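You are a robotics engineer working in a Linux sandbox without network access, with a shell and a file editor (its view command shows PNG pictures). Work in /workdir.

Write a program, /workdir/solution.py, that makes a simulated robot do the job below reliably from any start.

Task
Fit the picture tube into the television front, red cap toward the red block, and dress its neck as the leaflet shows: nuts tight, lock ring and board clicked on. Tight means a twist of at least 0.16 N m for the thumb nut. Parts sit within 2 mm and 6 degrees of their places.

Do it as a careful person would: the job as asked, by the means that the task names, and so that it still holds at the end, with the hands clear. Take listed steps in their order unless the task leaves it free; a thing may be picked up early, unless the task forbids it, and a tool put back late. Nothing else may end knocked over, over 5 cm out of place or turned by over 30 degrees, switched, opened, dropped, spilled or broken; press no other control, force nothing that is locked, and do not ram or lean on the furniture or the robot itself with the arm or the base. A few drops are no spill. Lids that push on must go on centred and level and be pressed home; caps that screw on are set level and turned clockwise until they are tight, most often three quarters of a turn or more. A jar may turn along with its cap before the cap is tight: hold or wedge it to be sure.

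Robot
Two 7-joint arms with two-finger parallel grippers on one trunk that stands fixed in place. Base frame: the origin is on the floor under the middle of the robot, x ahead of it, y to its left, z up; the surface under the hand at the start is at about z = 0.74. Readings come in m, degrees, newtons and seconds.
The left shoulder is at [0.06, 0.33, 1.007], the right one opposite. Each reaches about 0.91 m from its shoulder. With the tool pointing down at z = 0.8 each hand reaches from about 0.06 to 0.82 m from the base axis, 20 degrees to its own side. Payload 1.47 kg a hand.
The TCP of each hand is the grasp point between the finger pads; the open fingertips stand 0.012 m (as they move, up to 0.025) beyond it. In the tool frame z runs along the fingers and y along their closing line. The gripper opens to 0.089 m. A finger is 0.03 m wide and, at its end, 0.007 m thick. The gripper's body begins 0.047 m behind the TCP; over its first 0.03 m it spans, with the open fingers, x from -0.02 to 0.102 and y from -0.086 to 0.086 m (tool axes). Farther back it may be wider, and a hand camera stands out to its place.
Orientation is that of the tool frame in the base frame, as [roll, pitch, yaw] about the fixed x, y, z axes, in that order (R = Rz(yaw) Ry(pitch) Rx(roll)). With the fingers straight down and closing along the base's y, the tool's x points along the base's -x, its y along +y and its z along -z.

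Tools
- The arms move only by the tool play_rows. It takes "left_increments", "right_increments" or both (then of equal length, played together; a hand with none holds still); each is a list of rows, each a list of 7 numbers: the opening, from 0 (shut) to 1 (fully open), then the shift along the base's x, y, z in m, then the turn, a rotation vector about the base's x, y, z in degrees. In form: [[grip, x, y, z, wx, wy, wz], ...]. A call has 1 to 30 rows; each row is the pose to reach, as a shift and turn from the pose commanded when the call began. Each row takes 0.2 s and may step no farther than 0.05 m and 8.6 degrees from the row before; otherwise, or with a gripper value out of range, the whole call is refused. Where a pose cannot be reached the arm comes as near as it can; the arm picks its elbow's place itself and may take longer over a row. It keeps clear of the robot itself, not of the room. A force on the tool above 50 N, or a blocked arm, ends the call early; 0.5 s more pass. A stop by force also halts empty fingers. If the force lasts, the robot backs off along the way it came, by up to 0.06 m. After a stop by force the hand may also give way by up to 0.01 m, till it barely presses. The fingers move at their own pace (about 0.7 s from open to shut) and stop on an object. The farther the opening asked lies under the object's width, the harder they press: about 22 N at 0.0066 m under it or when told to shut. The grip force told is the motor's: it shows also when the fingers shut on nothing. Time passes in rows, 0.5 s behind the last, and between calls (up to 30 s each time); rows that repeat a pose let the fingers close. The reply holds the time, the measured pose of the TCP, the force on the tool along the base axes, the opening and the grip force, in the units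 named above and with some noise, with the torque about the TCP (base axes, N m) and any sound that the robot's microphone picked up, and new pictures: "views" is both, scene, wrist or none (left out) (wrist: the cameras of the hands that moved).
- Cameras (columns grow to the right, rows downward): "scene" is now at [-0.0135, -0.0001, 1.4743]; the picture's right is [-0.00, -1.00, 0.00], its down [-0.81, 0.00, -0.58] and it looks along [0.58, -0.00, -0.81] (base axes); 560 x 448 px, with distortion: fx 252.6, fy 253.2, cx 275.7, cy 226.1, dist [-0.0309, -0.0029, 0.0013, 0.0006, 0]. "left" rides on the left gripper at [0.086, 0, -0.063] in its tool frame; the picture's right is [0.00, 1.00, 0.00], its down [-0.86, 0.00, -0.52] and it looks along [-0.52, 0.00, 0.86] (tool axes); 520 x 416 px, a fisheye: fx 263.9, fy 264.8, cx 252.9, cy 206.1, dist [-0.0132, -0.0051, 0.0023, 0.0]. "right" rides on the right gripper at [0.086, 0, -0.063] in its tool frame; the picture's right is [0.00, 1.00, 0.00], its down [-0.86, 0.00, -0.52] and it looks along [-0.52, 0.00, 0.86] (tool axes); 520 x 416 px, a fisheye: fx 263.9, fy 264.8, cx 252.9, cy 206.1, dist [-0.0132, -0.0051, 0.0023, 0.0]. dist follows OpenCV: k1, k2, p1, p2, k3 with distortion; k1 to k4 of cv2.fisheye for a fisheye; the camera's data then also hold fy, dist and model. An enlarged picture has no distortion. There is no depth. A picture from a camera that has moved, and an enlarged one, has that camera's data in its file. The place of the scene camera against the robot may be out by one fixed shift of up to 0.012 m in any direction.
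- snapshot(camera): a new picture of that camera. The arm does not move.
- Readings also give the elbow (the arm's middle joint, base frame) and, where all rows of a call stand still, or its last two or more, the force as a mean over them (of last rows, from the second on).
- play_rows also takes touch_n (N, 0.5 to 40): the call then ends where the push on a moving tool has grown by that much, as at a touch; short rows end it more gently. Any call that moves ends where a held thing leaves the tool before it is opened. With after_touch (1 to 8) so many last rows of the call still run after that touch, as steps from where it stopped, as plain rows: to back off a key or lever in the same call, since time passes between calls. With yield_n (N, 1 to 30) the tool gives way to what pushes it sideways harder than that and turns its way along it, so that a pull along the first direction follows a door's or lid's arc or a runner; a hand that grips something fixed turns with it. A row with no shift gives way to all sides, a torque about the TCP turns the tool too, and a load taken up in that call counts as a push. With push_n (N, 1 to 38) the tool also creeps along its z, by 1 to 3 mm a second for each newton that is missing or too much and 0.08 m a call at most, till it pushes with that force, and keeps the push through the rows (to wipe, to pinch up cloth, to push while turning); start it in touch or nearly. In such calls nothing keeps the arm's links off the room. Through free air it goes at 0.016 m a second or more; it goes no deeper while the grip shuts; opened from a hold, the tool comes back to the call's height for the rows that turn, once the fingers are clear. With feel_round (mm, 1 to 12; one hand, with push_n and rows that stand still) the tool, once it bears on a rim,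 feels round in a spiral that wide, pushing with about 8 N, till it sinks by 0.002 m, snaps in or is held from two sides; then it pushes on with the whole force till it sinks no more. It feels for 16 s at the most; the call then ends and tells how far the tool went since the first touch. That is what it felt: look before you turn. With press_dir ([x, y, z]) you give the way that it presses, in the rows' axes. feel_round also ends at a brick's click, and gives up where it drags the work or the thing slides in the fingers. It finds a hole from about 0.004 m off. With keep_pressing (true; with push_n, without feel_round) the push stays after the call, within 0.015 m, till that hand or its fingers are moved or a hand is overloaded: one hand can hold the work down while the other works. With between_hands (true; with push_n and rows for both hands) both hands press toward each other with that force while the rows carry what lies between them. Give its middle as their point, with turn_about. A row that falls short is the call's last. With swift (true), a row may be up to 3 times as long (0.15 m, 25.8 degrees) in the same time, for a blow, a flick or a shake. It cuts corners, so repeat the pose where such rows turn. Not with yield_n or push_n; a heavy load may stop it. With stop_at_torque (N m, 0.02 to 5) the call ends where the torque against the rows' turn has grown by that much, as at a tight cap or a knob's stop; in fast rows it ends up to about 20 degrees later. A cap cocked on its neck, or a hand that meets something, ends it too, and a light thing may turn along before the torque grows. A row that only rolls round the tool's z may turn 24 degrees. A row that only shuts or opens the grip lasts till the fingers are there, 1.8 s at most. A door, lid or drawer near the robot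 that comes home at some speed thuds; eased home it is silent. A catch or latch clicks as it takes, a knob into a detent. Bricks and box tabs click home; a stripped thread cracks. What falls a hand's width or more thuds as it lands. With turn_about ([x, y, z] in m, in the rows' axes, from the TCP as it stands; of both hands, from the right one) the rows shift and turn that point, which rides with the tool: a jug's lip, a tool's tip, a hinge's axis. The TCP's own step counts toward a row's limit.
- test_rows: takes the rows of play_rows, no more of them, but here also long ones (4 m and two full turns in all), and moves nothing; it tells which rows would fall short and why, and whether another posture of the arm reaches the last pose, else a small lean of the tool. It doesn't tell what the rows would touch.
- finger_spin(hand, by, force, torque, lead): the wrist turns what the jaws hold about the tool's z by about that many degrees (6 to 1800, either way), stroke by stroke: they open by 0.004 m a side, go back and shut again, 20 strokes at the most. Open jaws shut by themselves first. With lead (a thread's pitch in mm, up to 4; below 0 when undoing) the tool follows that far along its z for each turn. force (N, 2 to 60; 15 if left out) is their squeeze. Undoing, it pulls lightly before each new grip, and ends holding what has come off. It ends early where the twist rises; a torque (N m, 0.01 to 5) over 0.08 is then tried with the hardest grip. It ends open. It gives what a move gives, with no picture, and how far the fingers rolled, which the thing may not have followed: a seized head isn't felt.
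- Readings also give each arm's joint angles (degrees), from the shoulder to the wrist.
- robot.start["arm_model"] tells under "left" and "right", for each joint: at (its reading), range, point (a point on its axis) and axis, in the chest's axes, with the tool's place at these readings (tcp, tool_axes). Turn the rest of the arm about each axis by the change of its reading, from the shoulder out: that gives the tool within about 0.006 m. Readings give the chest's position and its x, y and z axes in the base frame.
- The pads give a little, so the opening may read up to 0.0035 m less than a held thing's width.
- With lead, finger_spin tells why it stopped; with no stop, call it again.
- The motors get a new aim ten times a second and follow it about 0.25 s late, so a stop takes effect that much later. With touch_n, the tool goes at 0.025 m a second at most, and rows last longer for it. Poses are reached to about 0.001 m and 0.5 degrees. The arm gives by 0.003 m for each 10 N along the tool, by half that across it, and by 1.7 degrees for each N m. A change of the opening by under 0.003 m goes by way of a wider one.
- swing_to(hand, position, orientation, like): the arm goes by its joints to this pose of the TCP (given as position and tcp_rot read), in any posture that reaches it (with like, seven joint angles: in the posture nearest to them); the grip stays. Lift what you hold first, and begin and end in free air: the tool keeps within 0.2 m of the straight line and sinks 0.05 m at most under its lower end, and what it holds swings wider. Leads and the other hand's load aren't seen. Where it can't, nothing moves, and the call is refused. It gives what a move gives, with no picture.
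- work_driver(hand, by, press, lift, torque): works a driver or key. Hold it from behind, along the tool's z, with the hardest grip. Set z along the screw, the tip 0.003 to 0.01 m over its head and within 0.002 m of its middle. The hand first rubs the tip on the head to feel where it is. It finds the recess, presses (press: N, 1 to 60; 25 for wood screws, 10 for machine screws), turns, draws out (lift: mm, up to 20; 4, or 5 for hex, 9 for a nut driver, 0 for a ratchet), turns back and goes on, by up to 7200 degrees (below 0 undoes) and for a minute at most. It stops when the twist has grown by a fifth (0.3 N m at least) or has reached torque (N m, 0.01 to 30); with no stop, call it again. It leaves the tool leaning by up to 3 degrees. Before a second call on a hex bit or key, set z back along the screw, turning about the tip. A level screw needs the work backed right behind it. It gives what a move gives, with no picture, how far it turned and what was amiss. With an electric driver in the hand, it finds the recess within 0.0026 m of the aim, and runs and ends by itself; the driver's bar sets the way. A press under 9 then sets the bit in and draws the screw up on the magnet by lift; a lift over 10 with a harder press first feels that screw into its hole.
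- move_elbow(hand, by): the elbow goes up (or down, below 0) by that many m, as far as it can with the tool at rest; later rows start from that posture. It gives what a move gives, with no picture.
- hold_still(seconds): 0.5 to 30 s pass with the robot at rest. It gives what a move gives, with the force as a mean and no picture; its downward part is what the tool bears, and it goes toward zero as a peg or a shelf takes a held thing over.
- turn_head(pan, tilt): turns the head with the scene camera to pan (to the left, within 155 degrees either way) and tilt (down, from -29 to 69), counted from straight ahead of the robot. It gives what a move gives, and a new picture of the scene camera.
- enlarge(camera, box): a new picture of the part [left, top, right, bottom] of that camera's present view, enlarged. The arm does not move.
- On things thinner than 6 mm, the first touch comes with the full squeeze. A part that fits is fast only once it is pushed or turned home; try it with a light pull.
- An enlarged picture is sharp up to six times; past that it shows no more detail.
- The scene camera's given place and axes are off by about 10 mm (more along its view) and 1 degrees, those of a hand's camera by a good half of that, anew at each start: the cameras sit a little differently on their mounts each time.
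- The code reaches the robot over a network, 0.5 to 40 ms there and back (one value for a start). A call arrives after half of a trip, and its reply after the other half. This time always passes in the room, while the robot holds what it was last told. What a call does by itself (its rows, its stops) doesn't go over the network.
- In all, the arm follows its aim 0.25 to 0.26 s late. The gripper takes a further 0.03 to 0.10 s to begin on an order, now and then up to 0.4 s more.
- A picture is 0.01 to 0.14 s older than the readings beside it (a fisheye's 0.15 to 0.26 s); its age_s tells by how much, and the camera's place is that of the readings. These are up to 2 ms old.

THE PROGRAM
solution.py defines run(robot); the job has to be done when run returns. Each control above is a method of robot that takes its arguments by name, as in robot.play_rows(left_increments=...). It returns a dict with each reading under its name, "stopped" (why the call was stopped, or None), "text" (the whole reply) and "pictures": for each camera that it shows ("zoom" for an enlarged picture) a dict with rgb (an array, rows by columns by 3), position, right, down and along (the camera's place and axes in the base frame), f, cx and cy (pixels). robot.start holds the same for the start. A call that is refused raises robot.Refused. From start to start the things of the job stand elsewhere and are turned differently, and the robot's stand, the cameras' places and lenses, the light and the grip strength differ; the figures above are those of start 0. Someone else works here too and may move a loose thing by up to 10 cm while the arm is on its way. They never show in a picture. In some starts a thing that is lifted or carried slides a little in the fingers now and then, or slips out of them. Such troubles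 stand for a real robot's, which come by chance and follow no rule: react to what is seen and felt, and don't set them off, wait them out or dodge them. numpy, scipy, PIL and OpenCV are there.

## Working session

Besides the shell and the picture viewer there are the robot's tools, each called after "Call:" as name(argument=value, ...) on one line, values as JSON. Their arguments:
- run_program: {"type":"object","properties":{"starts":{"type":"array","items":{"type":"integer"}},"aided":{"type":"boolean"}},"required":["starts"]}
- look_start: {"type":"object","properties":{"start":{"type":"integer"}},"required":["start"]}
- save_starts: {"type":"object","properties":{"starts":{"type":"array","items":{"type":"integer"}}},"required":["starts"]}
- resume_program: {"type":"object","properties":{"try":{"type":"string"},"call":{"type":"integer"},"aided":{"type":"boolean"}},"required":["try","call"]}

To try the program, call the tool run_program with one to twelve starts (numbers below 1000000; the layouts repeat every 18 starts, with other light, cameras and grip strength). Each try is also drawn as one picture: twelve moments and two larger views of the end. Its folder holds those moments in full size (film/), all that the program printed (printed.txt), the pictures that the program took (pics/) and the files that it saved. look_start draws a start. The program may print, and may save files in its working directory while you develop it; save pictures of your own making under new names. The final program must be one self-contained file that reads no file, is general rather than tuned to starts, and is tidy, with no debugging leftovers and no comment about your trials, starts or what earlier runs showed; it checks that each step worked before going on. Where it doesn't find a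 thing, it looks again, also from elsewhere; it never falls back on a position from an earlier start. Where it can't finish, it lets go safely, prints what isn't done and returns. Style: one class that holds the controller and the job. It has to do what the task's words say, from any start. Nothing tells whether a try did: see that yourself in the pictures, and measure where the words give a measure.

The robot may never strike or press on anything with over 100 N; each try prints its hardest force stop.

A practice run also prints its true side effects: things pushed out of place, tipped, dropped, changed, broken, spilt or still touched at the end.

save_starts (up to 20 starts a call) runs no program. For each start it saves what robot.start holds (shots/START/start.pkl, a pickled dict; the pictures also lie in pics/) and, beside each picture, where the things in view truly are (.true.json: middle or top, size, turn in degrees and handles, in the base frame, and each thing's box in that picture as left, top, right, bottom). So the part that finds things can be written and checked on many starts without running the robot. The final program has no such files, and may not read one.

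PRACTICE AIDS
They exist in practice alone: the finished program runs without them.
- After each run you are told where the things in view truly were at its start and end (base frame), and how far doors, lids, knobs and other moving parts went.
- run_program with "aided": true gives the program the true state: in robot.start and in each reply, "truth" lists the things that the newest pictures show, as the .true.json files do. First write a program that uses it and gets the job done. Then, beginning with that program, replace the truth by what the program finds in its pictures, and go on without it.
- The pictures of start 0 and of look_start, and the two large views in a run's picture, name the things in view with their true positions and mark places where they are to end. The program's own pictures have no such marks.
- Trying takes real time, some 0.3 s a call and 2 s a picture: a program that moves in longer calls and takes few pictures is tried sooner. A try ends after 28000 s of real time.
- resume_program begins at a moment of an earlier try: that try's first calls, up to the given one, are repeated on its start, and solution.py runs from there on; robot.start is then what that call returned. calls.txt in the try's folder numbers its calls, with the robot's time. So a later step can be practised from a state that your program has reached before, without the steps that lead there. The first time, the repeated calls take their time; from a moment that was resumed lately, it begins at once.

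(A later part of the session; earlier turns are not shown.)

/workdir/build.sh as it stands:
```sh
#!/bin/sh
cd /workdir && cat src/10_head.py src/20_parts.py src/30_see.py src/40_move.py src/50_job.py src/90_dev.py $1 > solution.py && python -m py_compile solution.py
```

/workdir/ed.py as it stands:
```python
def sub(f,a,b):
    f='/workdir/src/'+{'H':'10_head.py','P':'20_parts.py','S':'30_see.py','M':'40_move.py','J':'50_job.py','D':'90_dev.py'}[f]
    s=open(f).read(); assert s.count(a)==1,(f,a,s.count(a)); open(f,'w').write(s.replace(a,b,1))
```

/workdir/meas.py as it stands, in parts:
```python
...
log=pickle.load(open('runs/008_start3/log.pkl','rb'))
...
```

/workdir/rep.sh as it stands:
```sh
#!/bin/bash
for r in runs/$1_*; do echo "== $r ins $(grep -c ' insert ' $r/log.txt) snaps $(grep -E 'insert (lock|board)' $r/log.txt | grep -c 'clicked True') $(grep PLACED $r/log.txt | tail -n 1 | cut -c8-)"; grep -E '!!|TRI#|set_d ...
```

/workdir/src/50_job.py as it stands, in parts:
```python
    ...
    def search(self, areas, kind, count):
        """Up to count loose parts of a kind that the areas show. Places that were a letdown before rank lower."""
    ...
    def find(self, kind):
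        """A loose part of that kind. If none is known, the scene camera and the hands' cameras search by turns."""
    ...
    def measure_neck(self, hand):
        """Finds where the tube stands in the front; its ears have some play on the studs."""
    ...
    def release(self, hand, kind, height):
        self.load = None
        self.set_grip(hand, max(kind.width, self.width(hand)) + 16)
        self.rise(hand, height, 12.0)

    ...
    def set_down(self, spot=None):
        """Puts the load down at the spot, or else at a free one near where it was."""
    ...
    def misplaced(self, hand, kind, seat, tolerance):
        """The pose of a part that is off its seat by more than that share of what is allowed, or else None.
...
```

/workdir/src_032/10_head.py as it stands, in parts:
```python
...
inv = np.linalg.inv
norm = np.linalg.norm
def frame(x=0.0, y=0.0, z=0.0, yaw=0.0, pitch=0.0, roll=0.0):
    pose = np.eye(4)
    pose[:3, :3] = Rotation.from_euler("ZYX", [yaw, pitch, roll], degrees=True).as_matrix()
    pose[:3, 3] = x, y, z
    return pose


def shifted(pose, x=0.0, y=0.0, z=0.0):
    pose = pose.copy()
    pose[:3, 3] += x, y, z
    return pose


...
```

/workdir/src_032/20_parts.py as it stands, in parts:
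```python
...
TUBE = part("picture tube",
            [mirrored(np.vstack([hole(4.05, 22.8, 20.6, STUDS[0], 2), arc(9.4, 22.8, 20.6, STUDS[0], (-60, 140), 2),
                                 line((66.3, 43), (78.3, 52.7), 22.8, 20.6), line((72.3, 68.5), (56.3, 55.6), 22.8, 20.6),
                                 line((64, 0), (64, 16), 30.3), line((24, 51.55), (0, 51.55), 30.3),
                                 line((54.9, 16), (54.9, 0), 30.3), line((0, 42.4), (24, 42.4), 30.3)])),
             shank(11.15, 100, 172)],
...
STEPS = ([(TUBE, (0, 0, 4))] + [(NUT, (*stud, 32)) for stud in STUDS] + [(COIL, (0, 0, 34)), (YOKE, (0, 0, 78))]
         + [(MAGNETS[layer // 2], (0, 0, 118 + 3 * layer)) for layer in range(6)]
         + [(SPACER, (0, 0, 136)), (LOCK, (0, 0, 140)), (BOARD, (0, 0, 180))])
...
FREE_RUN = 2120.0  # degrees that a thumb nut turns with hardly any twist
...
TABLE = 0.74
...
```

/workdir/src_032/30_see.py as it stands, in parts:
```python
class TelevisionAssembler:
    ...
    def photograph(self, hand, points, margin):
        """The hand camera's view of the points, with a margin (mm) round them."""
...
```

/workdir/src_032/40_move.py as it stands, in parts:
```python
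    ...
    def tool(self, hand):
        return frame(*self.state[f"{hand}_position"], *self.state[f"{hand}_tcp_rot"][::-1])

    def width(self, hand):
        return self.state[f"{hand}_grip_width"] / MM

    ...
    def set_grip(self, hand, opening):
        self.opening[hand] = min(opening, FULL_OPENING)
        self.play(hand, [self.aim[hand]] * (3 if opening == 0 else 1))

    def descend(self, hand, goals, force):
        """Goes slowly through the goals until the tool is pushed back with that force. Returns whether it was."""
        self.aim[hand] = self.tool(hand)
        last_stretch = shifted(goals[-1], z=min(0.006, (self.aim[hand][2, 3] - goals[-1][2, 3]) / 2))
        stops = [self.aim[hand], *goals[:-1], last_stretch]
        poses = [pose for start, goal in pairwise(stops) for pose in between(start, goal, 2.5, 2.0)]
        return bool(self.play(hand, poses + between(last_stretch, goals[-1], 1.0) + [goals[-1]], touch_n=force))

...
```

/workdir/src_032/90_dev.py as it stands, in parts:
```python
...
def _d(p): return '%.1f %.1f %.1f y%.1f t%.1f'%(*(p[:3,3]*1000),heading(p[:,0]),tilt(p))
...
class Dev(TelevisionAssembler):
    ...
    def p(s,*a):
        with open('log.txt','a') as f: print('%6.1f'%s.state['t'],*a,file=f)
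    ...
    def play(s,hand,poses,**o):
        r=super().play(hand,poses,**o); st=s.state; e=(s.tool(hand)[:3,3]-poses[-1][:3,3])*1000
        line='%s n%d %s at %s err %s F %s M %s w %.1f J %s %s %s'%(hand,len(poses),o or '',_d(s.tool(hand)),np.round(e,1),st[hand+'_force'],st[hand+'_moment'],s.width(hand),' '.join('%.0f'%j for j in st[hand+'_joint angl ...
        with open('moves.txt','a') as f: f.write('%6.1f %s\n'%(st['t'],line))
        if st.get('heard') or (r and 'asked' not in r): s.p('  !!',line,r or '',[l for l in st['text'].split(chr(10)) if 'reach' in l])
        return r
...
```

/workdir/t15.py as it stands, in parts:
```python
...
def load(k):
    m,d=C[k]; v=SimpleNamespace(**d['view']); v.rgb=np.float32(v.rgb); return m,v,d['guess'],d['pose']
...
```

```bash
cd /workdir && sort -k2 -n /tmp/mem.txt | tail -n 3; sed -n '3p;6p;12p' /tmp/mem.txt; ./rep.sh 034; grep -A22 -m1 "===== blue" runs/034_start134/log.txt | cut -c1-170; grep -h tighten runs/034_start132/log.txt
```

```text
13:15:15 809 135520 132292 129336 
13:28:56 813 133576 118828 117976 
13:14:35 906 194512 154680 152772 
13:09:34 335  4636  4216  4132 
13:10:34 345  4636  4216  4124 
13:12:35 285  4636  4216  4124 
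== runs/034_start129 ins 17 snaps 2   PLACED (-0.20 0.68 0.00 y-0.1 t0.0)
== runs/034_start130 ins 17 snaps 2   PLACED (-0.22 0.79 0.00 y-0.2 t0.0)
 110.5   !! left n17  at 528.3 361.0 982.2 y29.5 t0.2 err [ 13.9 187.8  43. ] F [0.8, -2.9, 0.3] M [0.29, 0.04, -0.02] w 0.0 J 31 -1 -35 115 -0 65 26  stopped in row 7 (left hand): the held thing left
 111.7   set_down w 0.0
 764.4   TRI#43 yoke 1.00 560.0 -58.0 747.3 y110.3 t1.8 slant 2 low -0.0
 764.4     coloured 0.29
== runs/034_start131 ins 18 snaps 2   PLACED (0.10 0.04 0.00 y-0.1 t0.0)
== runs/034_start132 ins 16 snaps 2   PLACED (0.32 0.09 0.00 y-0.1 t0.0)
 706.9   TRI#42 yoke 0.99 301.8 -55.6 743.6 y-98.7 t8.4 slant 8 low -7.1
 706.9     coloured 0.16
== runs/034_start133 ins 16 snaps 2   PLACED (-0.05 -0.15 0.00 y-0.2 t0.0)
== runs/034_start134 ins 18 snaps 2   PLACED (-0.20 0.18 0.00 y-0.0 t0.0)
 737.2   TRI#47 yoke 0.99 529.2 -311.3 744.5 y-13.4 t10.2 slant 10 low -6.9
 737.2     coloured 0.26
 737.2   righting ('right', 'cost 0.9', '521.8 -318.6 818.6 y40.0 t0.0', 'tw 39', 'w 28.6', 'end 10') 0.0s
 753.6   set_down w 28.4
 781.1   TRI#50 yoke 1.00 534.4 -244.8 746.6 y-48.8 t0.4 slant 0 low -0.0
 781.1     coloured 0.25
 984.4 ===== blue ring (0, 0, 130)
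 984.4 plan blue ring right cost 0.22 tw -15>39 lean 0  0.0s
 990.4   see#73 blue ring sc 1.78 kept (-7.39 3.07 0.00 y-0.1 t0.0) 0.97 free (0.11 -0.00 0.15 y0.0 t0.2) 0.99  @ 415.5 -229.5 754.6 y-0.1 t0.0
 990.4 plan blue ring right cost 0.45 tw -16>39 lean 0  0.0s
1008.7   see#74 blue ring sc 1.52 kept (-1.15 0.13 0.00 y9.8 t0.0) 0.54 free (1.81 -0.73 2.32 y0.2 t3.1) 0.95 FREE @ 465.7 167.4 949.8 y100.0 t3.1
1008.7   load change (0.76 -0.28 2.32 y10.0 t3.1) w 40.4 F 25.4
1008.7   see#75 television front sc 0.00 kept (0.20 0.20 0.00 y-0.0 t0.0) 0.90 free (0.00 -0.00 0.00 y0.0 t0.0) 0.90 FREE @ 464.8 166.6 746.7 y-90.1 t0.0
1019.7   insert blue ring left -0.44 drop 7.2 clicked False F [0.0, 0.7, -0.9]
1023.2   see#76 blue ring sc 1.04 kept (-0.83 -0.35 0.00 y3.1 t0.0) 0.89 free (-0.09 0.03 -0.19 y4.6 t0.5) 0.88  @ 465.5 166.2 876.7 y93.0 t0.0
1023.2   PLACED (-0.83 -0.35 0.00 y3.1 t0.0)
1023.2 ===== blue ring (0, 0, 133)
1023.2 plan blue ring right cost 0.35 tw -48>39 lean 0  0.0s
1028.8   see#77 blue ring sc 1.79 kept (-3.50 -2.03 0.00 y-0.0 t0.0) 1.00 free (-0.12 -0.00 -0.14 y-0.0 t0.3) 1.00  @ 340.1 -19.8 754.6 y-0.0 t0.0
1028.8 plan blue ring right cost 0.57 tw -48>39 lean 0  0.0s
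1047.2   see#78 blue ring sc 1.52 kept (-0.32 -0.13 -0.00 y0.2 t0.0) 0.92 free (0.63 0.01 0.64 y-0.0 t0.6) 0.94  @ 465.1 167.2 945.2 y90.0 t0.1
1047.2   load change (-0.32 -0.13 -0.00 y0.2 t0.0) w 40.4 F 28.0
1047.2   see#79 television front sc 0.00 kept (0.01 -0.33 0.00 y-0.0 t0.0) 0.90 free (0.00 0.00 0.00 y-0.0 t0.0) 0.90 FREE @ 464.4 166.6 746.7 y-90.1 t0.0
1057.7   insert blue ring left 0.19 drop 5.5 clicked False F [0.1, 0.0, 0.2]
1061.4   see#80 blue ring sc 1.05 kept (-0.42 -0.17 0.00 y0.6 t0.0) 0.72 free (-0.08 -0.02 -0.19 y0.2 t1.2) 0.82  @ 465.0 166.6 879.7 y90.4 t0.0
1061.4   PLACED (-0.42 -0.17 0.00 y0.6 t0.0)
1061.4 ===== spacer (0, 0, 136)
1061.4 plan spacer right cost 0.06 tw 26>39 lean 0  0.1s
1066.5   see#81 spacer sc 1.90 kept (-5.91 -0.80 0.00 y0.0 t0.0) 1.00 free (-0.07 -0.12 -0.17 y-0.0 t0.3) 1.00  @ 415.4 -89.6 754.6 y0.0 t0.0
 247.8   tighten span 270 2129:0.02 2138:0.03 2147:0.06 2156:0.04 2165:0.09 2174:0.19 2183:0.31
 391.7   tighten span 135 2129:0.02 2138:0.03 2147:0.04 2156:0.09 2165:0.10 2174:0.22 2183:0.21
 502.5   tighten span 225 2129:0.01 2138:0.03 2147:0.02 2156:0.02 2165:0.05 2174:0.15 2183:0.28
 620.0   tighten span 210 2129:0.01 2138:0.00 2147:0.03 2156:0.01 2165:0.09 2174:0.21 2183:0.23
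```

```bash
cd /workdir && python off2.py 640 034_start134:74 034_start134:76 && awk '$1>95 && $1<160' runs/034_start130/log.txt | cut -c1-170 | grep -v television; python - <<'E'
import glob,re,numpy as np
ys=[]
for f in sorted(glob.glob('runs/0[23][0-9]_*/log.txt')):
    if f[5:8] not in('029','030','032','034'): continue
    cur=None
    for l in open(f):
        if '=====' in l: cur=l
        if 'PLACED (' in l and re.search('(purple|red|blue) ring',cur):
            m=re.search(r'y(-?[\d.]+) t([\d.]+)',l); ys.append((abs(float(m[1])),float(m[2]),f[5:-8],l.split()[0]))
a=np.array([y[0] for y in ys]); print(len(a),np.percentile(a,[50,90,95,99])); print(sorted(ys)[-14:]); print(sorted(ys,key=lambda y:y[1])[-8:])
E
```

```text
 110.5   !! left n17  at 528.3 361.0 982.2 y29.5 t0.2 err [ 13.9 187.8  43. ] F [0.8, -2.9, 0.3] M [0.29, 0.04, -0.02] w 0.0 J 31 -1 -35 115 -0 65 26  stopped in row 7 (l
 111.7   set_down w 0.0
 114.3   set down at 533.8 433.3 747.5 y-90.0 t0.0 tw 26 tilt 0 [30.9, -0.6, -35.1, 115.1, -0.4, 65.3, 25.9]
 119.0   search picture tube 1.39 540 441 | 0.75 402 -46 | 0.64 459 164 | 0.48 593 -189 | 0.33 397 -218
 119.0 plan picture tube left cost 0.08 tw -39>-11 lean 0  0.1s
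 120.7   elbow left [ 22 -51 -32 132 -24  93   0] > [ -9 -41 -14 134  -9  86 -19] 
 124.5   see#12 picture tube sc 1.08 kept (5.25 -7.92 0.00 y-0.7 t0.0) 0.92 free (0.03 -0.01 -0.02 y0.0 t0.1) 0.93  @ 532.4 435.2 746.8 y-87.1 t0.0
 124.5 plan picture tube left cost 0.07 tw -40>-11 lean 0  0.1s
 142.9   see#13 picture tube sc 0.96 kept (0.06 0.09 0.00 y-0.1 t0.0) 0.91 free (0.08 -0.05 -0.27 y0.0 t0.1) 0.91  @ 515.0 171.5 779.3 y-90.1 t0.0
 142.9   load change (0.06 0.09 0.00 y-0.1 t0.0) w 22.6 F 27.7
 151.5   insert picture tube left 0.10 drop 0.0 clicked False F [-0.3, -0.6, -1.9]
 155.0   see#15 picture tube sc 1.10 kept (0.09 1.55 0.00 y-0.0 t0.0) 0.92 free (0.02 -0.10 -0.27 y0.0 t0.1) 0.93  @ 516.2 173.0 750.8 y-89.9 t0.0
 155.0   PLACED (0.09 1.55 0.00 y-0.0 t0.0)
 155.0 ===== thumb nut (82.0, 66.0, 32)
 155.0 plan thumb nut left cost 0.04 tw 2>-5 lean 0  0.0s
 159.7   see#16 thumb nut sc 1.85 kept (-1.23 -6.67 0.00 y-0.1 t0.0) 1.00 free (-0.06 -0.07 -0.08 y0.0 t0.1) 1.00  @ 389.4 402.7 747.5 y-15.1 t0.0
 159.7 plan thumb nut left cost 0.14 tw 32>-5 lean 0  0.0s
135 [0.3   1.    1.3   2.692]
[(1.0, 0.0, '034_start131', '833.6'), (1.1, 0.0, '032_start102', '1086.2'), (1.1, 0.0, '032_start106', '1021.4'), (1.1, 0.0, '034_start132', '830.8'), (1.2, 0.0, '034_start133', '812.8'), (1.2, 0.0, '034_start134', '866.7'), (1.3, 0.0, '032_start103', '931.6'), (1.3, 0.0, '034_start130', '973.3'), (1.6, 0.0, '030_start93', '1200.3'), (1.7, 6.8, '032_start103', '928.5'), (1.8, 0.0, '032_start110', '866.3'), (1.9, 0.0, '030_start100', '1058.7'), (3.1, 0.0, '034_start134', '1023.2'), (6.4, 0.0, '034_start129', '898.2')]
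[(1.2, 0.0, '034_start134', '866.7'), (0.1, 0.0, '034_start134', '906.1'), (0.2, 0.0, '034_start134', '945.5'), (0.1, 0.0, '034_start134', '984.4'), (3.1, 0.0, '034_start134', '1023.2'), (0.6, 0.0, '034_start134', '1061.4'), (0.6, 5.6, '029_start83', '861.5'), (1.7, 6.8, '032_start103', '928.5')]
```

View /workdir/pics/m.png

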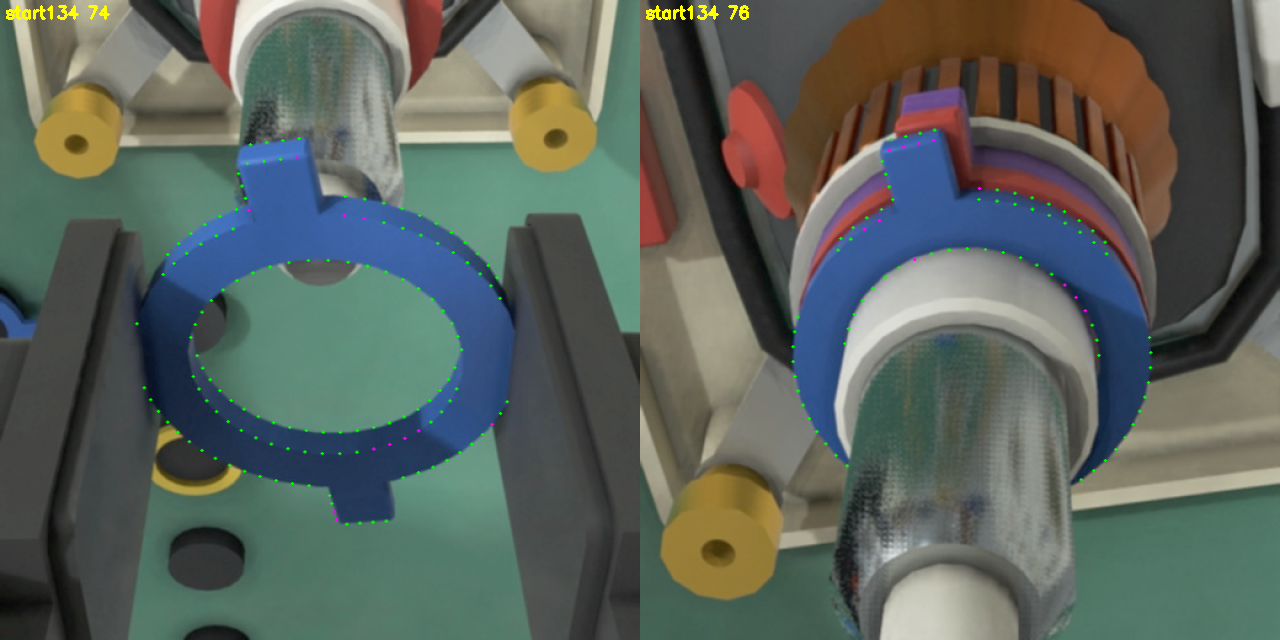

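```bash
cd /workdir && python - <<'E'
import glob,re,numpy as np,collections
ys=collections.defaultdict(list)
for f in sorted(glob.glob('runs/0[23][0-9]_*/log.txt')):
    if f[5:8] not in('029','030','032','034'): continue
    cur=None
    for l in open(f):
        if '=====' in l: cur=l.split('===== ')[1].split(' (')[0]
        if 'PLACED (' in l:
            m=re.search(r'\((\S+) (\S+) (\S+) y(-?[\d.]+) t([\d.]+)',l); v=[float(x) for x in m.groups()]
            ys[cur].append((round(np.hypot(v[3],v[4]),1),round(float(np.linalg.norm(v[:3])),1),v[2]))
        if 'PLACED None' in l: ys[cur+' None'].append((0,0,0))
for k,v in ys.items(): v=np.array(v); print(k,len(v),'ang',np.sort(v[:,0])[-5:],'dist',np.sort(v[:,1])[-5:],'z',np.sort(v[:,2])[-3:])
E
awk '$1>880 && $1<945' runs/034_start129/log.txt | cut -c1-170 | grep -v television
```

```text
picture tube 22 ang [0.2 0.2 0.2 0.3 0.3] dist [1.1 1.2 1.3 1.3 1.6] z [0. 0. 0.]
thumb nut 88 ang [14.8 14.8 14.9 15.  21.4] dist [2.6 2.9 3.2 3.8 3.9] z [0. 0. 0.]
coil 30 ang [0.7 0.8 0.9 1.  1. ] dist [1.5 1.5 1.5 1.7 1.9] z [1.17 1.24 1.31]
yoke 22 ang [0.  0.  0.  0.  0.1] dist [0.8 0.8 0.8 0.9 1.1] z [0.   0.   0.81]
purple ring 46 ang [1.2 1.2 1.3 5.6 7. ] dist [1.2 1.2 1.4 1.4 3.1] z [0.   0.16 2.91]
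red ring 45 ang [1.  1.3 1.8 1.9 6.4] dist [1.2 1.3 1.3 1.5 1.5] z [0. 0. 0.]
blue ring 44 ang [0.9 1.1 1.1 1.6 3.1] dist [1.1 1.1 1.1 1.2 1.3] z [0. 0. 0.]
spacer 22 ang [0.  0.  0.2 0.9 1.2] dist [1.1 1.2 1.3 1.5 1.5] z [0. 0. 0.]
lock ring 22 ang [0.  0.  0.1 1.3 1.4] dist [0.5 0.6 1.  1.1 1.6] z [0.83 1.05 1.35]
board 22 ang [0.3 0.4 0.4 0.6 0.6] dist [0.5 0.7 0.7 0.8 0.9] z [0. 0. 0.]
red ring None 1 ang [0] dist [0] z [0]
blue ring None 1 ang [0] dist [0] z [0]
 883.1   see#57 red ring sc 1.56 kept (-0.10 -0.29 0.00 y0.1 t0.0) 0.91 free (0.32 -0.02 0.38 y0.0 t0.6) 0.90  @ 467.3 14.3 946.1 y87.9 t0.1
 883.1   load change (-0.10 -0.29 0.00 y0.1 t0.0) w 40.6 F 27.8
 894.8   insert red ring left 0.77 drop 5.5 clicked False F [1.8, -1.1, 0.0]
 898.2   see#59 red ring sc 0.94 kept (-0.38 0.26 0.00 y-6.4 t0.0) 0.55 free (-0.32 -0.09 -1.46 y7.3 t2.0) 0.63  @ 465.5 12.5 870.7 y81.8 t0.0
 898.2   PLACED (-0.38 0.26 0.00 y-6.4 t0.0)
 901.3   see#61 red ring sc 1.17 kept (0.57 0.60 0.00 y0.6 t0.0) 0.81 free (-0.11 0.12 -0.30 y0.2 t0.3) 0.78  @ 465.3 13.5 870.7 y88.8 t0.0
 901.3   PLACED (0.57 0.60 0.00 y0.6 t0.0)
 901.3 ===== red ring (0, 0, 127)
 901.3 plan red ring right cost 2.13 tw -4>48 lean 0  0.0s
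 907.1   see#62 red ring sc 1.83 kept (0.26 1.01 0.00 y-0.1 t0.0) 0.99 free (0.02 -0.00 0.04 y-0.0 t0.1) 0.99  @ 339.8 -310.5 754.5 y-0.1 t0.0
 907.1 plan red ring right cost 1.79 tw -4>48 lean 0  0.0s
 925.5   see#63 red ring sc 1.58 kept (-2.22 -0.32 -0.00 y-0.2 t0.0) 0.90 free (0.32 0.02 0.31 y0.0 t0.9) 0.91  @ 466.0 8.4 945.2 y87.8 t0.1
 925.5   load change (-2.22 -0.32 -0.00 y-0.2 t0.0) w 40.7 F 27.6
 936.7   insert red ring left -0.93 drop 5.5 clicked False F [-0.5, -0.7, 0.5]
 940.2   see#65 red ring sc 0.93 kept (-0.71 0.00 0.00 y0.9 t0.0) 0.55 free (0.28 0.04 -0.75 y-0.1 t4.0) 0.66  @ 465.7 12.1 873.7 y89.1 t0.0
 940.2   PLACED (-0.71 0.00 0.00 y0.9 t0.0)
 940.2 ===== blue ring (0, 0, 130)
 940.2 plan blue ring right cost 0.18 tw 9>48 lean 0  0.0s
```

```bash
cd /workdir && python - <<'E'
from ed import sub
sub('J','''    def misplaced(self, hand, kind, seat, tolerance):
        """The pose of a part that is off its seat by more than that share of what is allowed, or else None.

        Studs and neck centre all but the coil. What seems off is looked at again from another side.
''','''    def misplaced(self, hand, kind, seat, reworks):
        """The pose of a part that is off its seat, or else None. Each rework leaves less margin to what is allowed.

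        Studs and neck centre all but the coil. What seems off or is not seen is looked at again from another side.
''')
sub('J','''                if distance < 2 * tolerance and angle < 6 * tolerance:
                    return None
        return pose
''','''                if distance < min(2.0, 1.4 + 0.2 * reworks) and angle < min(6.0, 2.5 + reworks):
                    return None
        return self.front @ seat if pose is None and not reworks else pose
''')
sub('J',"        tolerance = 0.7\n","        reworks = 0\n")
sub('J',"move.seat, tolerance)","move.seat, reworks)")
sub('J',"            tolerance = min(1.0, tolerance + 0.1)\n","            reworks += 1\n")
import glob,re
v=[]
for f in glob.glob('runs/*/log.txt'):
    for l in open(f):
        if 'tighten span' in l:
            x=[float(a) for a in re.findall(r':(-?[\d.]+)',l)]
            if x: v.append((max(x),f[5:-8]))
print(len(v),sorted(v)[-12:])
E
grep -l -i crack runs/*/moves.txt runs/*/log.txt; cat x6.py | head -30; grep -n "t\b" runs/034_start129/calls.txt | head -0; grep -h tighten runs/034_start129/log.txt; awk '$1>520 && $1<535' runs/034_start129/moves.txt | cut -c1-150 | head -0
```

```text
128 [(0.36, '032_start106'), (0.36, '032_start106'), (0.37, '032_start106'), (0.37, '034_start133'), (0.38, '021_start48'), (0.38, '026_start77'), (0.39, '026_start78'), (0.39, '034_start133'), (0.41, '029_start83'), (0.41, '030_start90'), (0.46, '032_start105'), (0.47, '034_start129')]

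def ONLY(d):
    d.set_up(); d.install(TUBE,(0,0,4)); d.measure_neck(d.busy); d.set_up=lambda:None
    d.todo=[STEPS[6],STEPS[7],STEPS[8],STEPS[14],STEPS[15]]
    odd=d.front[1,3]>0.12
    faults={4:(165,2.5,0) if odd else (165,0,2.5),3:(199,0,0),2:(199,0,0) if odd else (165,1,0),1:(192,0,0) if odd else (199,0,0)}
    plain=d.descend; ins=d.insert; flag=[]
    def insert(seat):
        flag[:]=[faults.pop(len(d.todo))] if len(d.todo) in faults else []
        return ins(seat)
    def descend(hand,goals,force):
        if not flag: return plain(hand,goals,force)
        level,x,y=flag.pop(); kind=d.load.thing.kind
        now=((inv(d.front)@d.tool(hand)@d.load.pose)[2,3])/MM
        d.move(hand,shifted(d.aim[hand],z=(level-now)*MM),3.); d.move(hand,shifted(d.aim[hand],x=x*MM,y=y*MM),3.)
        d.set_grip(hand,kind.width+6); d.play(hand,[d.aim[hand]]*2); d.set_grip(hand,0)
        d.p('DROPPED',kind.name,level,'w %.1f'%d.width(hand)); return True
    d.insert=insert; d.descend=descend
    find=d.find
    def limited(kind):
        if d.state['t']>900: raise RuntimeError('enough')
        return find(kind)
    d.find=limited
 259.1   tighten span 300 2129:0.00 2138:0.03 2147:0.03 2156:0.00 2165:0.09 2174:0.11 2183:0.15 2192:0.19 2201:0.13 2210:0.03 2219:0.24
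 394.6   tighten span 150 2129:0.01 2138:-0.02 2147:-0.01 2156:0.01 2165:0.07 2174:0.06 2183:0.10 2192:0.21 2201:0.29
 505.4   tighten span 225 2129:-0.01 2138:0.01 2147:-0.01 2156:0.05 2165:-0.01 2174:0.05 2183:0.11 2192:0.24 2201:0.47
 616.1   tighten span 225 2129:0.04 2138:0.00 2147:0.01 2156:0.06 2165:0.12 2174:0.29
```

```bash
cd /workdir && python - <<'E'
from ed import sub
sub('J',"        angle, room_to_turn, total, snug, excess = 0.0, 0.0, 0.0, False, 0.0\n        while excess < 0.07:\n",
"        angle = room_to_turn = total = twist = excess = 0.0\n        while excess < 0.07:\n")
sub('J',"""            span = 9.0 if snug else min(room_to_turn, FREE_RUN - total)
""","""            snug = total > FREE_RUN - 5 or twist > 0.12
            span = 5.0 if twist > 0.18 else 9.0 if snug else min(room_to_turn, FREE_RUN - total)
""")
sub('J',"""twist, snug)
            snug = total > FREE_RUN - 5 or twist > 0.12
""","""twist, snug)
""")
E
cat > x8.py <<'E'

def ONLY(d):
    d.todo=d.todo[:3]
    tighten=d.tighten
    def more(hand,seat):
        tighten(hand,seat); out=[]
        for _ in range(14):
            d.play(hand,[d.aim[hand]@frame(yaw=4)]*3)
            out.append('%.2f%s'%(d.state[hand+'_moment'][2],d.state.get('heard') or ''))
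        print('further:',' '.join(out))
    d.tighten=more
    d.measure_neck=lambda h:None
    d.todo.append(d.todo[-1]); inst=d.install
    def install(k,p):
        if len(d.todo)==1: raise RuntimeError('enough')
        return inst(k,p)
    d.install=install
E
./build.sh x8.py; sed -n '/def tighten/,/def misplaced/p' src/50_job.py
```

```text
    def tighten(self, hand, seat):
        """Runs a nut down its stud in long strokes, then goes on in short steps until the twist is there."""
        boxes, obstacles = self.hand_boxes(NUT.width + 10), self.obstacles()
        square = frame(*(self.front @ seat)[:3, 3], heading(self.tool(hand)[:, 0])) @ self.grip(NUT, 0, 0)

        def turned(angle, down):
            return shifted(square @ frame(yaw=-angle), z=-down * MM)

        def last_free(way):
            angle = 0
            while (abs(self.twist(hand, square) + angle + way) < 155
                   and self.room(turned(angle + way, 5), boxes, obstacles)[0] > 5):
                angle += way
            return angle

        first, last = last_free(15), last_free(-15)
        angle = room_to_turn = total = twist = excess = 0.0
        while excess < 0.07:
            if room_to_turn < 10:
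                down = min(0.3 + total / 360, 5.3)
                self.opening[hand] = NUT.width + 10
                back = between(self.aim[hand], turned(first, down), 2.0, 22.0, first - angle)
                self.play(hand, [self.aim[hand], *back], swift=True)
                self.set_grip(hand, 0)
                angle, room_to_turn = first, first - last
            if total > FREE_RUN + 900 or room_to_turn < 10 or not self.holds(hand, NUT):
                raise RuntimeError("a thumb nut does not come tight")
            snug = total > FREE_RUN - 5 or twist > 0.12
            span = 5.0 if twist > 0.18 else 9.0 if snug else min(room_to_turn, FREE_RUN - total)
            stroke = between(turned(angle, down), turned(angle - span, down), turn=9.0 if snug else 22.0, spin=-span)
            stopped = self.play(hand, stroke, **{} if snug else {"swift": True, "stop_at_torque": 0.15})
            if stopped:
                span = span / 2 - wrap(heading(self.tool(hand)[:, 0]) - heading(turned(angle - span / 2, 0)[:, 0]))
            angle, room_to_turn, total = angle - span, 0 if stopped else room_to_turn - span, total + max(span, 1)
            twist = self.state[f"{hand}_moment"][2]
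            self.note_stroke(first - last, total, stopped, twist, snug)
            excess += max(0.0, twist - 0.18)
        if total < FREE_RUN / 2:
            raise RuntimeError("a thumb nut binds before it is down")
        print(f"A thumb nut is tight at {twist:.2f} N m.")

    def misplaced(self, hand, kind, seat, reworks):
```

Call:
run_program(starts=[129], aided=true)

```text
start 129: the program ran to its end; ended at 443 s after 235 calls; force stops 0; side effects: none; picture: runs/035_start129/film.png
truly, at the start (base frame, m): television front middle [0.465, 0.015, 0.764], turned -90.0 degrees; picture tube middle [0.485, 0.275, 0.839], turned -90.0 degrees; degaussing coil middle [0.567, -0.4, 0.755], turned 65.0 degrees; deflection yoke middle [0.535, -0.2, 0.781], turned -90.0 degrees; purple magnet ring middle [0.34, -0.24, 0.756], turned 0.0 degrees; purple magnet ring middle [0.415, -0.31, 0.756], turned 0.0 degrees; red magnet ring middle [0.415, -0.17, 0.756], turned 0.0 degrees; red magnet ring middle [0.34, -0.31, 0.756], turned 0.0 degrees; blue magnet ring middle [0.415, -0.38, 0.756], turned 0.0 degrees; blue magnet ring middle [0.34, -0.17, 0.756], turned 0.0 degrees; spacer ring middle [0.415, -0.24, 0.756], turned -90.0 degrees; thumb nut middle [0.34, 0.365, 0.757], turned -90.0 degrees; thumb nut middle [0.34, 0.305, 0.757], turned -90.0 degrees; thumb nut middle [0.34, 0.245, 0.757], turned -90.0 degrees; thumb nut middle [0.352, 0.183, 0.757], turned -63.0 degrees; lock ring middle [0.34, -0.38, 0.753], turned -90.0 degrees
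truly, at the end (base frame, m): television front middle [0.465, 0.014, 0.764], turned -90.0 degrees; picture tube middle [0.464, 0.013, 0.843], turned -91.0 degrees; degaussing coil middle [0.567, -0.4, 0.755], turned 65.0 degrees; deflection yoke middle [0.535, -0.2, 0.781], turned -90.0 degrees; purple magnet ring middle [0.34, -0.24, 0.756], turned 0.0 degrees; purple magnet ring middle [0.415, -0.31, 0.756], turned 0.0 degrees; red magnet ring middle [0.415, -0.17, 0.756], turned 0.0 degrees; red magnet ring middle [0.34, -0.31, 0.756], turned 0.0 degrees; blue magnet ring middle [0.415, -0.38, 0.756], turned 0.0 degrees; blue magnet ring middle [0.34, -0.17, 0.756], turned 0.0 degrees; spacer ring middle [0.415, -0.24, 0.756], turned -90.0 degrees; thumb nut middle [0.399, 0.096, 0.783], turned -140.0 degrees; thumb nut middle [0.53, -0.069, 0.783], turned -169.0 degrees; thumb nut middle [0.34, 0.245, 0.757], turned -90.0 degrees; thumb nut middle [0.352, 0.183, 0.757], turned -63.0 degrees; lock ring middle [0.34, -0.38, 0.753], turned -90.0 degrees
A thumb nut is tight at 0.26 N m.
further: 0.21 0.28 0.29 0.19 0.26 0.20 0.17 0.03 0.07 -0.01 -0.02 -0.03 0.21 0.29
A thumb nut is tight at 0.28 N m.
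further: 0.17 0.29 0.34 0.30 0.28 0.23 0.16 0.11 0.14 0.08 -0.01 -0.01 -0.04 0.15
Stopped: enough. Not done: thumb nut.
```

```bash
cd /workdir && python - <<'E'
from ed import sub
sub('J','''    def run(self):
''','''    def let_go(self):
        """Puts down what a hand still holds: at a free spot, or else gently on whatever is under it."""
        with suppress(RuntimeError, self.robot.Refused):
            self.set_down(self.load.thing.pose)
        if self.load:
            hand, height = self.load.hand, self.aim[self.load.hand][2, 3]
            self.descend(hand, [shifted(self.aim[hand], z=TABLE - height)], 3.0)
            self.release(hand, self.load.thing.kind, height)

    def run(self):
''')
sub('J','''            if self.load:
                with suppress(RuntimeError, self.robot.Refused):
                    self.set_down(self.load.thing.pose)
''','''            if self.load:
                self.let_go()
''')
sub('J',"except (RuntimeError, self.robot.Refused) as problem:","except (RuntimeError, ValueError, cv2.error, self.robot.Refused) as problem:")
E
cat > x9.py <<'E'

def ONLY(d):
    d.todo=[STEPS[0],STEPS[5],STEPS[15]]
    left={'picture tube':1,'coil':2,'board':2}
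    rnd=np.random.default_rng(int(abs(d.state['left_position'][0]*1e4+d.state['right_position'][1]*1e5)))
    travel,play,inst=d.travel,d.play,d.install; arm=[]
    def tr(hand,goal):
        arm[:]=[1] if d.load and d.load.hand==hand and left.get(d.load.thing.kind.name,0)>0 else []
        return travel(hand,goal)
    def pl(hand,poses,**o):
        if not arm or len(poses)<9: return play(hand,poses,**o)
        arm.clear(); kind=d.load.thing.kind; left[kind.name]-=1
        k=rnd.integers(2,len(poses)-3)
        play(hand,poses[:k]); at=inv(d.front)@d.tool(hand)@d.load.pose
        d.opening[hand]=kind.width+8; play(hand,[poses[k-1]]*2+poses[k:k+1]); d.set_grip(hand,0)
        d.p('DROPPED',kind.name,'row %d/%d'%(k,len(poses)),_d(at),'w %.1f'%d.width(hand))
        if d.width(hand)<2 and kind is not None:
            v=d.photograph(hand,np.array([[*d.tool(hand)[:2,3],0.75]]),150); cv2.imwrite('drop_%d.jpg'%d.state['t'],np.uint8(v.rgb[...,::-1]))
        return 'the held thing left'
    def install(k,p):
        t0=d.state['t']; find=Dev.find
        def limited(kind):
            if d.state['t']>t0+420: raise RuntimeError('enough')
            return find(d,kind)
        d.find=limited
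        try: h=inst(k,p)
        except RuntimeError as e:
            print('FAILED',k.name,e); d.p('FAILED',k.name,e); d.searches=0
            if k is TUBE: raise
            return d.busy
        if k is TUBE: d.measure_neck(h)
        return h
    d.travel,d.play,d.install=tr,pl,install
E
./build.sh x9.py
```

```text
(no output)
```

Call:
run_program(starts=[0,3,4,7,13,15], aided=true)

```text
start 0: the program ran to its end; ended at 235 s after 148 calls; force stops 0; side effects: none; picture: runs/036_start0/film.png
truly, at the start (base frame, m): television front middle [0.448, 0.053, 0.764], turned 86.0 degrees; picture tube middle [0.477, 0.294, 0.839], turned -89.0 degrees; degaussing coil middle [0.567, -0.338, 0.755], turned -153.0 degrees; deflection yoke middle [0.517, -0.2, 0.781], turned 149.0 degrees; purple magnet ring middle [0.338, -0.223, 0.756], turned 1.0 degrees; purple magnet ring middle [0.413, -0.292, 0.756], turned 1.0 degrees; red magnet ring middle [0.412, -0.152, 0.756], turned 1.0 degrees; red magnet ring middle [0.338, -0.293, 0.756], turned 1.0 degrees; blue magnet ring middle [0.414, -0.362, 0.756], turned 1.0 degrees; blue magnet ring middle [0.337, -0.153, 0.756], turned 1.0 degrees; spacer ring middle [0.413, -0.222, 0.756], turned -89.0 degrees; thumb nut middle [0.349, 0.373, 0.757], turned 25.0 degrees; thumb nut middle [0.332, 0.322, 0.757], turned -89.0 degrees; thumb nut middle [0.333, 0.262, 0.757], turned -89.0 degrees; thumb nut middle [0.333, 0.202, 0.757], turned -89.0 degrees; lock ring middle [0.329, -0.374, 0.753], turned 170.0 degrees
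truly, at the end (base frame, m): television front middle [0.444, 0.051, 0.764], turned 88.0 degrees; picture tube middle [0.452, 0.186, 0.85], turned 170.0 degrees; degaussing coil middle [0.567, -0.338, 0.755], turned -153.0 degrees; deflection yoke middle [0.517, -0.2, 0.781], turned 149.0 degrees; purple magnet ring middle [0.338, -0.223, 0.756], turned 1.0 degrees; purple magnet ring middle [0.413, -0.292, 0.756], turned 1.0 degrees; red magnet ring middle [0.412, -0.152, 0.756], turned 1.0 degrees; red magnet ring middle [0.338, -0.293, 0.756], turned 1.0 degrees; blue magnet ring middle [0.414, -0.362, 0.756], turned 1.0 degrees; blue magnet ring middle [0.337, -0.153, 0.756], turned 1.0 degrees; spacer ring middle [0.413, -0.222, 0.756], turned -89.0 degrees; thumb nut middle [0.349, 0.373, 0.757], turned 25.0 degrees; thumb nut middle [0.332, 0.322, 0.757], turned -89.0 degrees; thumb nut middle [0.333, 0.262, 0.757], turned -89.0 degrees; thumb nut middle [0.333, 0.202, 0.757], turned -89.0 degrees; lock ring middle [0.329, -0.374, 0.753], turned 170.0 degrees
FAILED picture tube the picture tube is not to be found within reach
Stopped: the picture tube is not to be found within reach. Not done: picture tube, coil, board.

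start 3: the program ran to its end; ended at 458 s after 257 calls; force stops 0; side effects: none; picture: runs/036_start3/film.png
truly, at the start (base frame, m): television front middle [0.465, 0.015, 0.764], turned -90.0 degrees; picture tube middle [0.485, 0.275, 0.839], turned -90.0 degrees; degaussing coil middle [0.567, -0.4, 0.755], turned 65.0 degrees; deflection yoke middle [0.535, -0.2, 0.781], turned -90.0 degrees; purple magnet ring middle [0.34, -0.24, 0.756], turned 0.0 degrees; purple magnet ring middle [0.415, -0.31, 0.756], turned 0.0 degrees; red magnet ring middle [0.415, -0.17, 0.756], turned 0.0 degrees; red magnet ring middle [0.34, -0.31, 0.756], turned 0.0 degrees; blue magnet ring middle [0.415, -0.38, 0.756], turned 0.0 degrees; blue magnet ring middle [0.34, -0.17, 0.756], turned 0.0 degrees; spacer ring middle [0.415, -0.24, 0.756], turned -90.0 degrees; thumb nut middle [0.34, 0.365, 0.757], turned -90.0 degrees; thumb nut middle [0.34, 0.305, 0.757], turned -90.0 degrees; thumb nut middle [0.34, 0.245, 0.757], turned -90.0 degrees; thumb nut middle [0.352, 0.183, 0.757], turned -63.0 degrees; lock ring middle [0.34, -0.38, 0.753], turned -90.0 degrees
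truly, at the end (base frame, m): television front middle [0.465, 0.015, 0.764], turned -90.0 degrees; picture tube middle [0.465, 0.016, 0.843], turned -90.0 degrees; degaussing coil middle [0.466, 0.015, 0.789], turned -91.0 degrees; deflection yoke middle [0.535, -0.2, 0.781], turned -90.0 degrees; purple magnet ring middle [0.34, -0.24, 0.756], turned 0.0 degrees; purple magnet ring middle [0.415, -0.31, 0.756], turned 0.0 degrees; red magnet ring middle [0.415, -0.17, 0.756], turned 0.0 degrees; red magnet ring middle [0.34, -0.31, 0.756], turned 0.0 degrees; blue magnet ring middle [0.415, -0.38, 0.756], turned 0.0 degrees; blue magnet ring middle [0.341, -0.17, 0.756], turned 3.0 degrees; spacer ring middle [0.415, -0.24, 0.756], turned -90.0 degrees; thumb nut middle [0.34, 0.365, 0.757], turned -90.0 degrees; thumb nut middle [0.34, 0.305, 0.757], turned -90.0 degrees; thumb nut middle [0.34, 0.245, 0.757], turned -90.0 degrees; thumb nut middle [0.352, 0.183, 0.757], turned -63.0 degrees; lock ring middle [0.34, -0.38, 0.753], turned -90.0 degrees
The television is assembled.

start 4: the program ran to its end; ended at 400 s after 214 calls; force stops 0; side effects: none; picture: runs/036_start4/film.png
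truly, at the start (base frame, m): television front middle [0.515, 0.173, 0.764], turned -90.0 degrees; picture tube middle [0.534, 0.433, 0.839], turned -90.0 degrees; degaussing coil middle [0.613, -0.198, 0.755], turned -123.0 degrees; deflection yoke middle [0.561, -0.058, 0.781], turned 45.0 degrees; purple magnet ring middle [0.391, -0.082, 0.756], turned 0.0 degrees; purple magnet ring middle [0.466, -0.152, 0.756], turned 0.0 degrees; red magnet ring middle [0.465, -0.012, 0.756], turned 0.0 degrees; red magnet ring middle [0.391, -0.152, 0.756], turned 0.0 degrees; blue magnet ring middle [0.466, -0.222, 0.756], turned 0.0 degrees; blue magnet ring middle [0.39, -0.012, 0.756], turned 0.0 degrees; spacer ring middle [0.466, -0.082, 0.756], turned -90.0 degrees; thumb nut middle [0.388, 0.523, 0.757], turned -90.0 degrees; thumb nut middle [0.388, 0.463, 0.757], turned -90.0 degrees; thumb nut middle [0.389, 0.403, 0.757], turned -90.0 degrees; thumb nut middle [0.389, 0.343, 0.757], turned -90.0 degrees; lock ring middle [0.391, -0.222, 0.753], turned -90.0 degrees
truly, at the end (base frame, m): television front middle [0.515, 0.173, 0.764], turned -90.0 degrees; picture tube middle [0.515, 0.173, 0.843], turned -90.0 degrees; degaussing coil middle [0.518, 0.172, 0.789], turned -90.0 degrees; deflection yoke middle [0.561, -0.058, 0.781], turned 45.0 degrees; purple magnet ring middle [0.391, -0.082, 0.756], turned 0.0 degrees; purple magnet ring middle [0.466, -0.152, 0.756], turned 0.0 degrees; red magnet ring middle [0.465, -0.012, 0.756], turned 0.0 degrees; red magnet ring middle [0.391, -0.152, 0.756], turned 0.0 degrees; blue magnet ring middle [0.466, -0.222, 0.756], turned 0.0 degrees; blue magnet ring middle [0.385, -0.013, 0.756], turned -1.0 degrees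; spacer ring middle [0.466, -0.082, 0.756], turned -90.0 degrees; thumb nut middle [0.388, 0.523, 0.757], turned -90.0 degrees; thumb nut middle [0.388, 0.463, 0.757], turned -90.0 degrees; thumb nut middle [0.389, 0.403, 0.757], turned -90.0 degrees; thumb nut middle [0.389, 0.343, 0.757], turned -90.0 degrees; lock ring middle [0.391, -0.222, 0.753], turned -90.0 degrees
The television is assembled.

start 7: the program ran to its end; ended at 407 s after 217 calls; force stops 0; side effects: none; picture: runs/036_start7/film.png
truly, at the start (base frame, m): television front middle [0.465, 0.015, 0.764], turned -90.0 degrees; picture tube middle [0.488, 0.29, 0.839], turned -175.0 degrees; degaussing coil middle [0.595, -0.313, 0.755], turned -84.0 degrees; deflection yoke middle [0.3, -0.072, 0.781], turned 29.0 degrees; purple magnet ring middle [0.34, -0.24, 0.756], turned 0.0 degrees; purple magnet ring middle [0.415, -0.31, 0.756], turned 0.0 degrees; red magnet ring middle [0.415, -0.17, 0.756], turned 0.0 degrees; red magnet ring middle [0.34, -0.31, 0.756], turned 0.0 degrees; blue magnet ring middle [0.415, -0.38, 0.756], turned 0.0 degrees; blue magnet ring middle [0.34, -0.17, 0.756], turned 0.0 degrees; spacer ring middle [0.415, -0.24, 0.756], turned -90.0 degrees; thumb nut middle [0.356, 0.38, 0.757], turned -26.0 degrees; thumb nut middle [0.339, 0.288, 0.757], turned -134.0 degrees; thumb nut middle [0.34, 0.245, 0.757], turned -90.0 degrees; thumb nut middle [0.34, 0.185, 0.757], turned -90.0 degrees; lock ring middle [0.34, -0.38, 0.753], turned -90.0 degrees
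truly, at the end (base frame, m): television front middle [0.465, 0.015, 0.764], turned -90.0 degrees; picture tube middle [0.466, 0.014, 0.843], turned -90.0 degrees; degaussing coil middle [0.467, 0.014, 0.789], turned -90.0 degrees; deflection yoke middle [0.3, -0.072, 0.781], turned 29.0 degrees; purple magnet ring middle [0.34, -0.24, 0.756], turned 0.0 degrees; purple magnet ring middle [0.415, -0.31, 0.756], turned 0.0 degrees; red magnet ring middle [0.415, -0.17, 0.756], turned 0.0 degrees; red magnet ring middle [0.34, -0.31, 0.756], turned 0.0 degrees; blue magnet ring middle [0.415, -0.38, 0.756], turned 0.0 degrees; blue magnet ring middle [0.34, -0.17, 0.756], turned 0.0 degrees; spacer ring middle [0.415, -0.24, 0.756], turned -90.0 degrees; thumb nut middle [0.356, 0.38, 0.757], turned -26.0 degrees; thumb nut middle [0.339, 0.288, 0.757], turned -134.0 degrees; thumb nut middle [0.34, 0.245, 0.757], turned -90.0 degrees; thumb nut middle [0.34, 0.185, 0.757], turned -90.0 degrees; lock ring middle [0.34, -0.38, 0.753], turned -90.0 degrees
The television is assembled.

start 13: the program ran to its end; ended at 769 s after 451 calls; force stops 0; side effects: none; picture: runs/036_start13/film.png
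truly, at the start (base frame, m): television front middle [0.479, 0.168, 0.764], turned -116.0 degrees; picture tube middle [0.485, 0.425, 0.839], turned -90.0 degrees; degaussing coil middle [0.615, -0.244, 0.753], turned -158.0 degrees; deflection yoke middle [0.498, -0.064, 0.781], turned -156.0 degrees; purple magnet ring middle [0.34, -0.09, 0.756], turned 0.0 degrees; purple magnet ring middle [0.415, -0.16, 0.756], turned 0.0 degrees; red magnet ring middle [0.415, -0.02, 0.756], turned 0.0 degrees; red magnet ring middle [0.34, -0.16, 0.756], turned 0.0 degrees; blue magnet ring middle [0.415, -0.23, 0.756], turned 0.0 degrees; blue magnet ring middle [0.34, -0.02, 0.756], turned 0.0 degrees; spacer ring middle [0.415, -0.09, 0.756], turned -90.0 degrees; thumb nut middle [0.34, 0.515, 0.757], turned -90.0 degrees; thumb nut middle [0.34, 0.455, 0.757], turned -90.0 degrees; thumb nut middle [0.34, 0.395, 0.757], turned -90.0 degrees; thumb nut middle [0.34, 0.335, 0.757], turned -90.0 degrees; lock ring middle [0.34, -0.23, 0.753], turned -90.0 degrees
truly, at the end (base frame, m): television front middle [0.479, 0.168, 0.764], turned -116.0 degrees; picture tube middle [0.479, 0.169, 0.843], turned -116.0 degrees; degaussing coil middle [0.48, 0.168, 0.789], turned -117.0 degrees; deflection yoke middle [0.498, -0.064, 0.781], turned -155.0 degrees; purple magnet ring middle [0.34, -0.09, 0.756], turned 0.0 degrees; purple magnet ring middle [0.415, -0.16, 0.756], turned 0.0 degrees; red magnet ring middle [0.415, -0.02, 0.756], turned 0.0 degrees; red magnet ring middle [0.34, -0.16, 0.756], turned 0.0 degrees; blue magnet ring middle [0.415, -0.23, 0.756], turned 0.0 degrees; blue magnet ring middle [0.34, -0.02, 0.756], turned 0.0 degrees; spacer ring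 middle [0.415, -0.09, 0.756], turned -90.0 degrees; thumb nut middle [0.34, 0.515, 0.757], turned -90.0 degrees; thumb nut middle [0.34, 0.455, 0.757], turned -90.0 degrees; thumb nut middle [0.34, 0.395, 0.757], turned -90.0 degrees; thumb nut middle [0.34, 0.335, 0.757], turned -90.0 degrees; lock ring middle [0.34, -0.23, 0.753], turned -90.0 degrees
FAILED board enough
The television is assembled.

start 15: the program ran to its end; ended at 775 s after 435 calls; force stops 0; side effects: none; picture: runs/036_start15/film.png
truly, at the start (base frame, m): television front middle [0.495, 0.059, 0.764], turned 58.0 degrees; picture tube middle [0.535, 0.325, 0.839], turned -90.0 degrees; degaussing coil middle [0.582, -0.33, 0.755], turned 73.0 degrees; deflection yoke middle [0.563, -0.142, 0.781], turned -166.0 degrees; purple magnet ring middle [0.39, -0.19, 0.756], turned 0.0 degrees; purple magnet ring middle [0.465, -0.26, 0.756], turned 0.0 degrees; red magnet ring middle [0.465, -0.12, 0.756], turned 0.0 degrees; red magnet ring middle [0.39, -0.26, 0.756], turned 0.0 degrees; blue magnet ring middle [0.465, -0.33, 0.756], turned 0.0 degrees; blue magnet ring middle [0.39, -0.12, 0.756], turned 0.0 degrees; spacer ring middle [0.465, -0.19, 0.756], turned -90.0 degrees; thumb nut middle [0.39, 0.415, 0.757], turned -90.0 degrees; thumb nut middle [0.39, 0.355, 0.757], turned -90.0 degrees; thumb nut middle [0.37, 0.308, 0.757], turned -125.0 degrees; thumb nut middle [0.379, 0.253, 0.757], turned -35.0 degrees; lock ring middle [0.39, -0.33, 0.753], turned -90.0 degrees
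truly, at the end (base frame, m): television front middle [0.495, 0.059, 0.764], turned 58.0 degrees; picture tube middle [0.496, 0.06, 0.843], turned 58.0 degrees; degaussing coil middle [0.493, 0.06, 0.789], turned 58.0 degrees; deflection yoke middle [0.563, -0.142, 0.781], turned -166.0 degrees; purple magnet ring middle [0.39, -0.19, 0.756], turned 0.0 degrees; purple magnet ring middle [0.465, -0.26, 0.756], turned 2.0 degrees; red magnet ring middle [0.456, -0.067, 0.748], turned -77.0 degrees; red magnet ring middle [0.39, -0.26, 0.756], turned 0.0 degrees; blue magnet ring middle [0.465, -0.33, 0.756], turned 0.0 degrees; blue magnet ring middle [0.515, -0.113, 0.748], turned 84.0 degrees; spacer ring middle [0.465, -0.19, 0.756], turned -90.0 degrees; thumb nut middle [0.39, 0.415, 0.757], turned -90.0 degrees; thumb nut middle [0.39, 0.355, 0.757], turned -90.0 degrees; thumb nut middle [0.37, 0.308, 0.757], turned -125.0 degrees; thumb nut middle [0.379, 0.253, 0.757], turned -35.0 degrees; lock ring middle [0.39, -0.33, 0.753], turned -90.0 degrees
FAILED board enough
The television is assembled.
```

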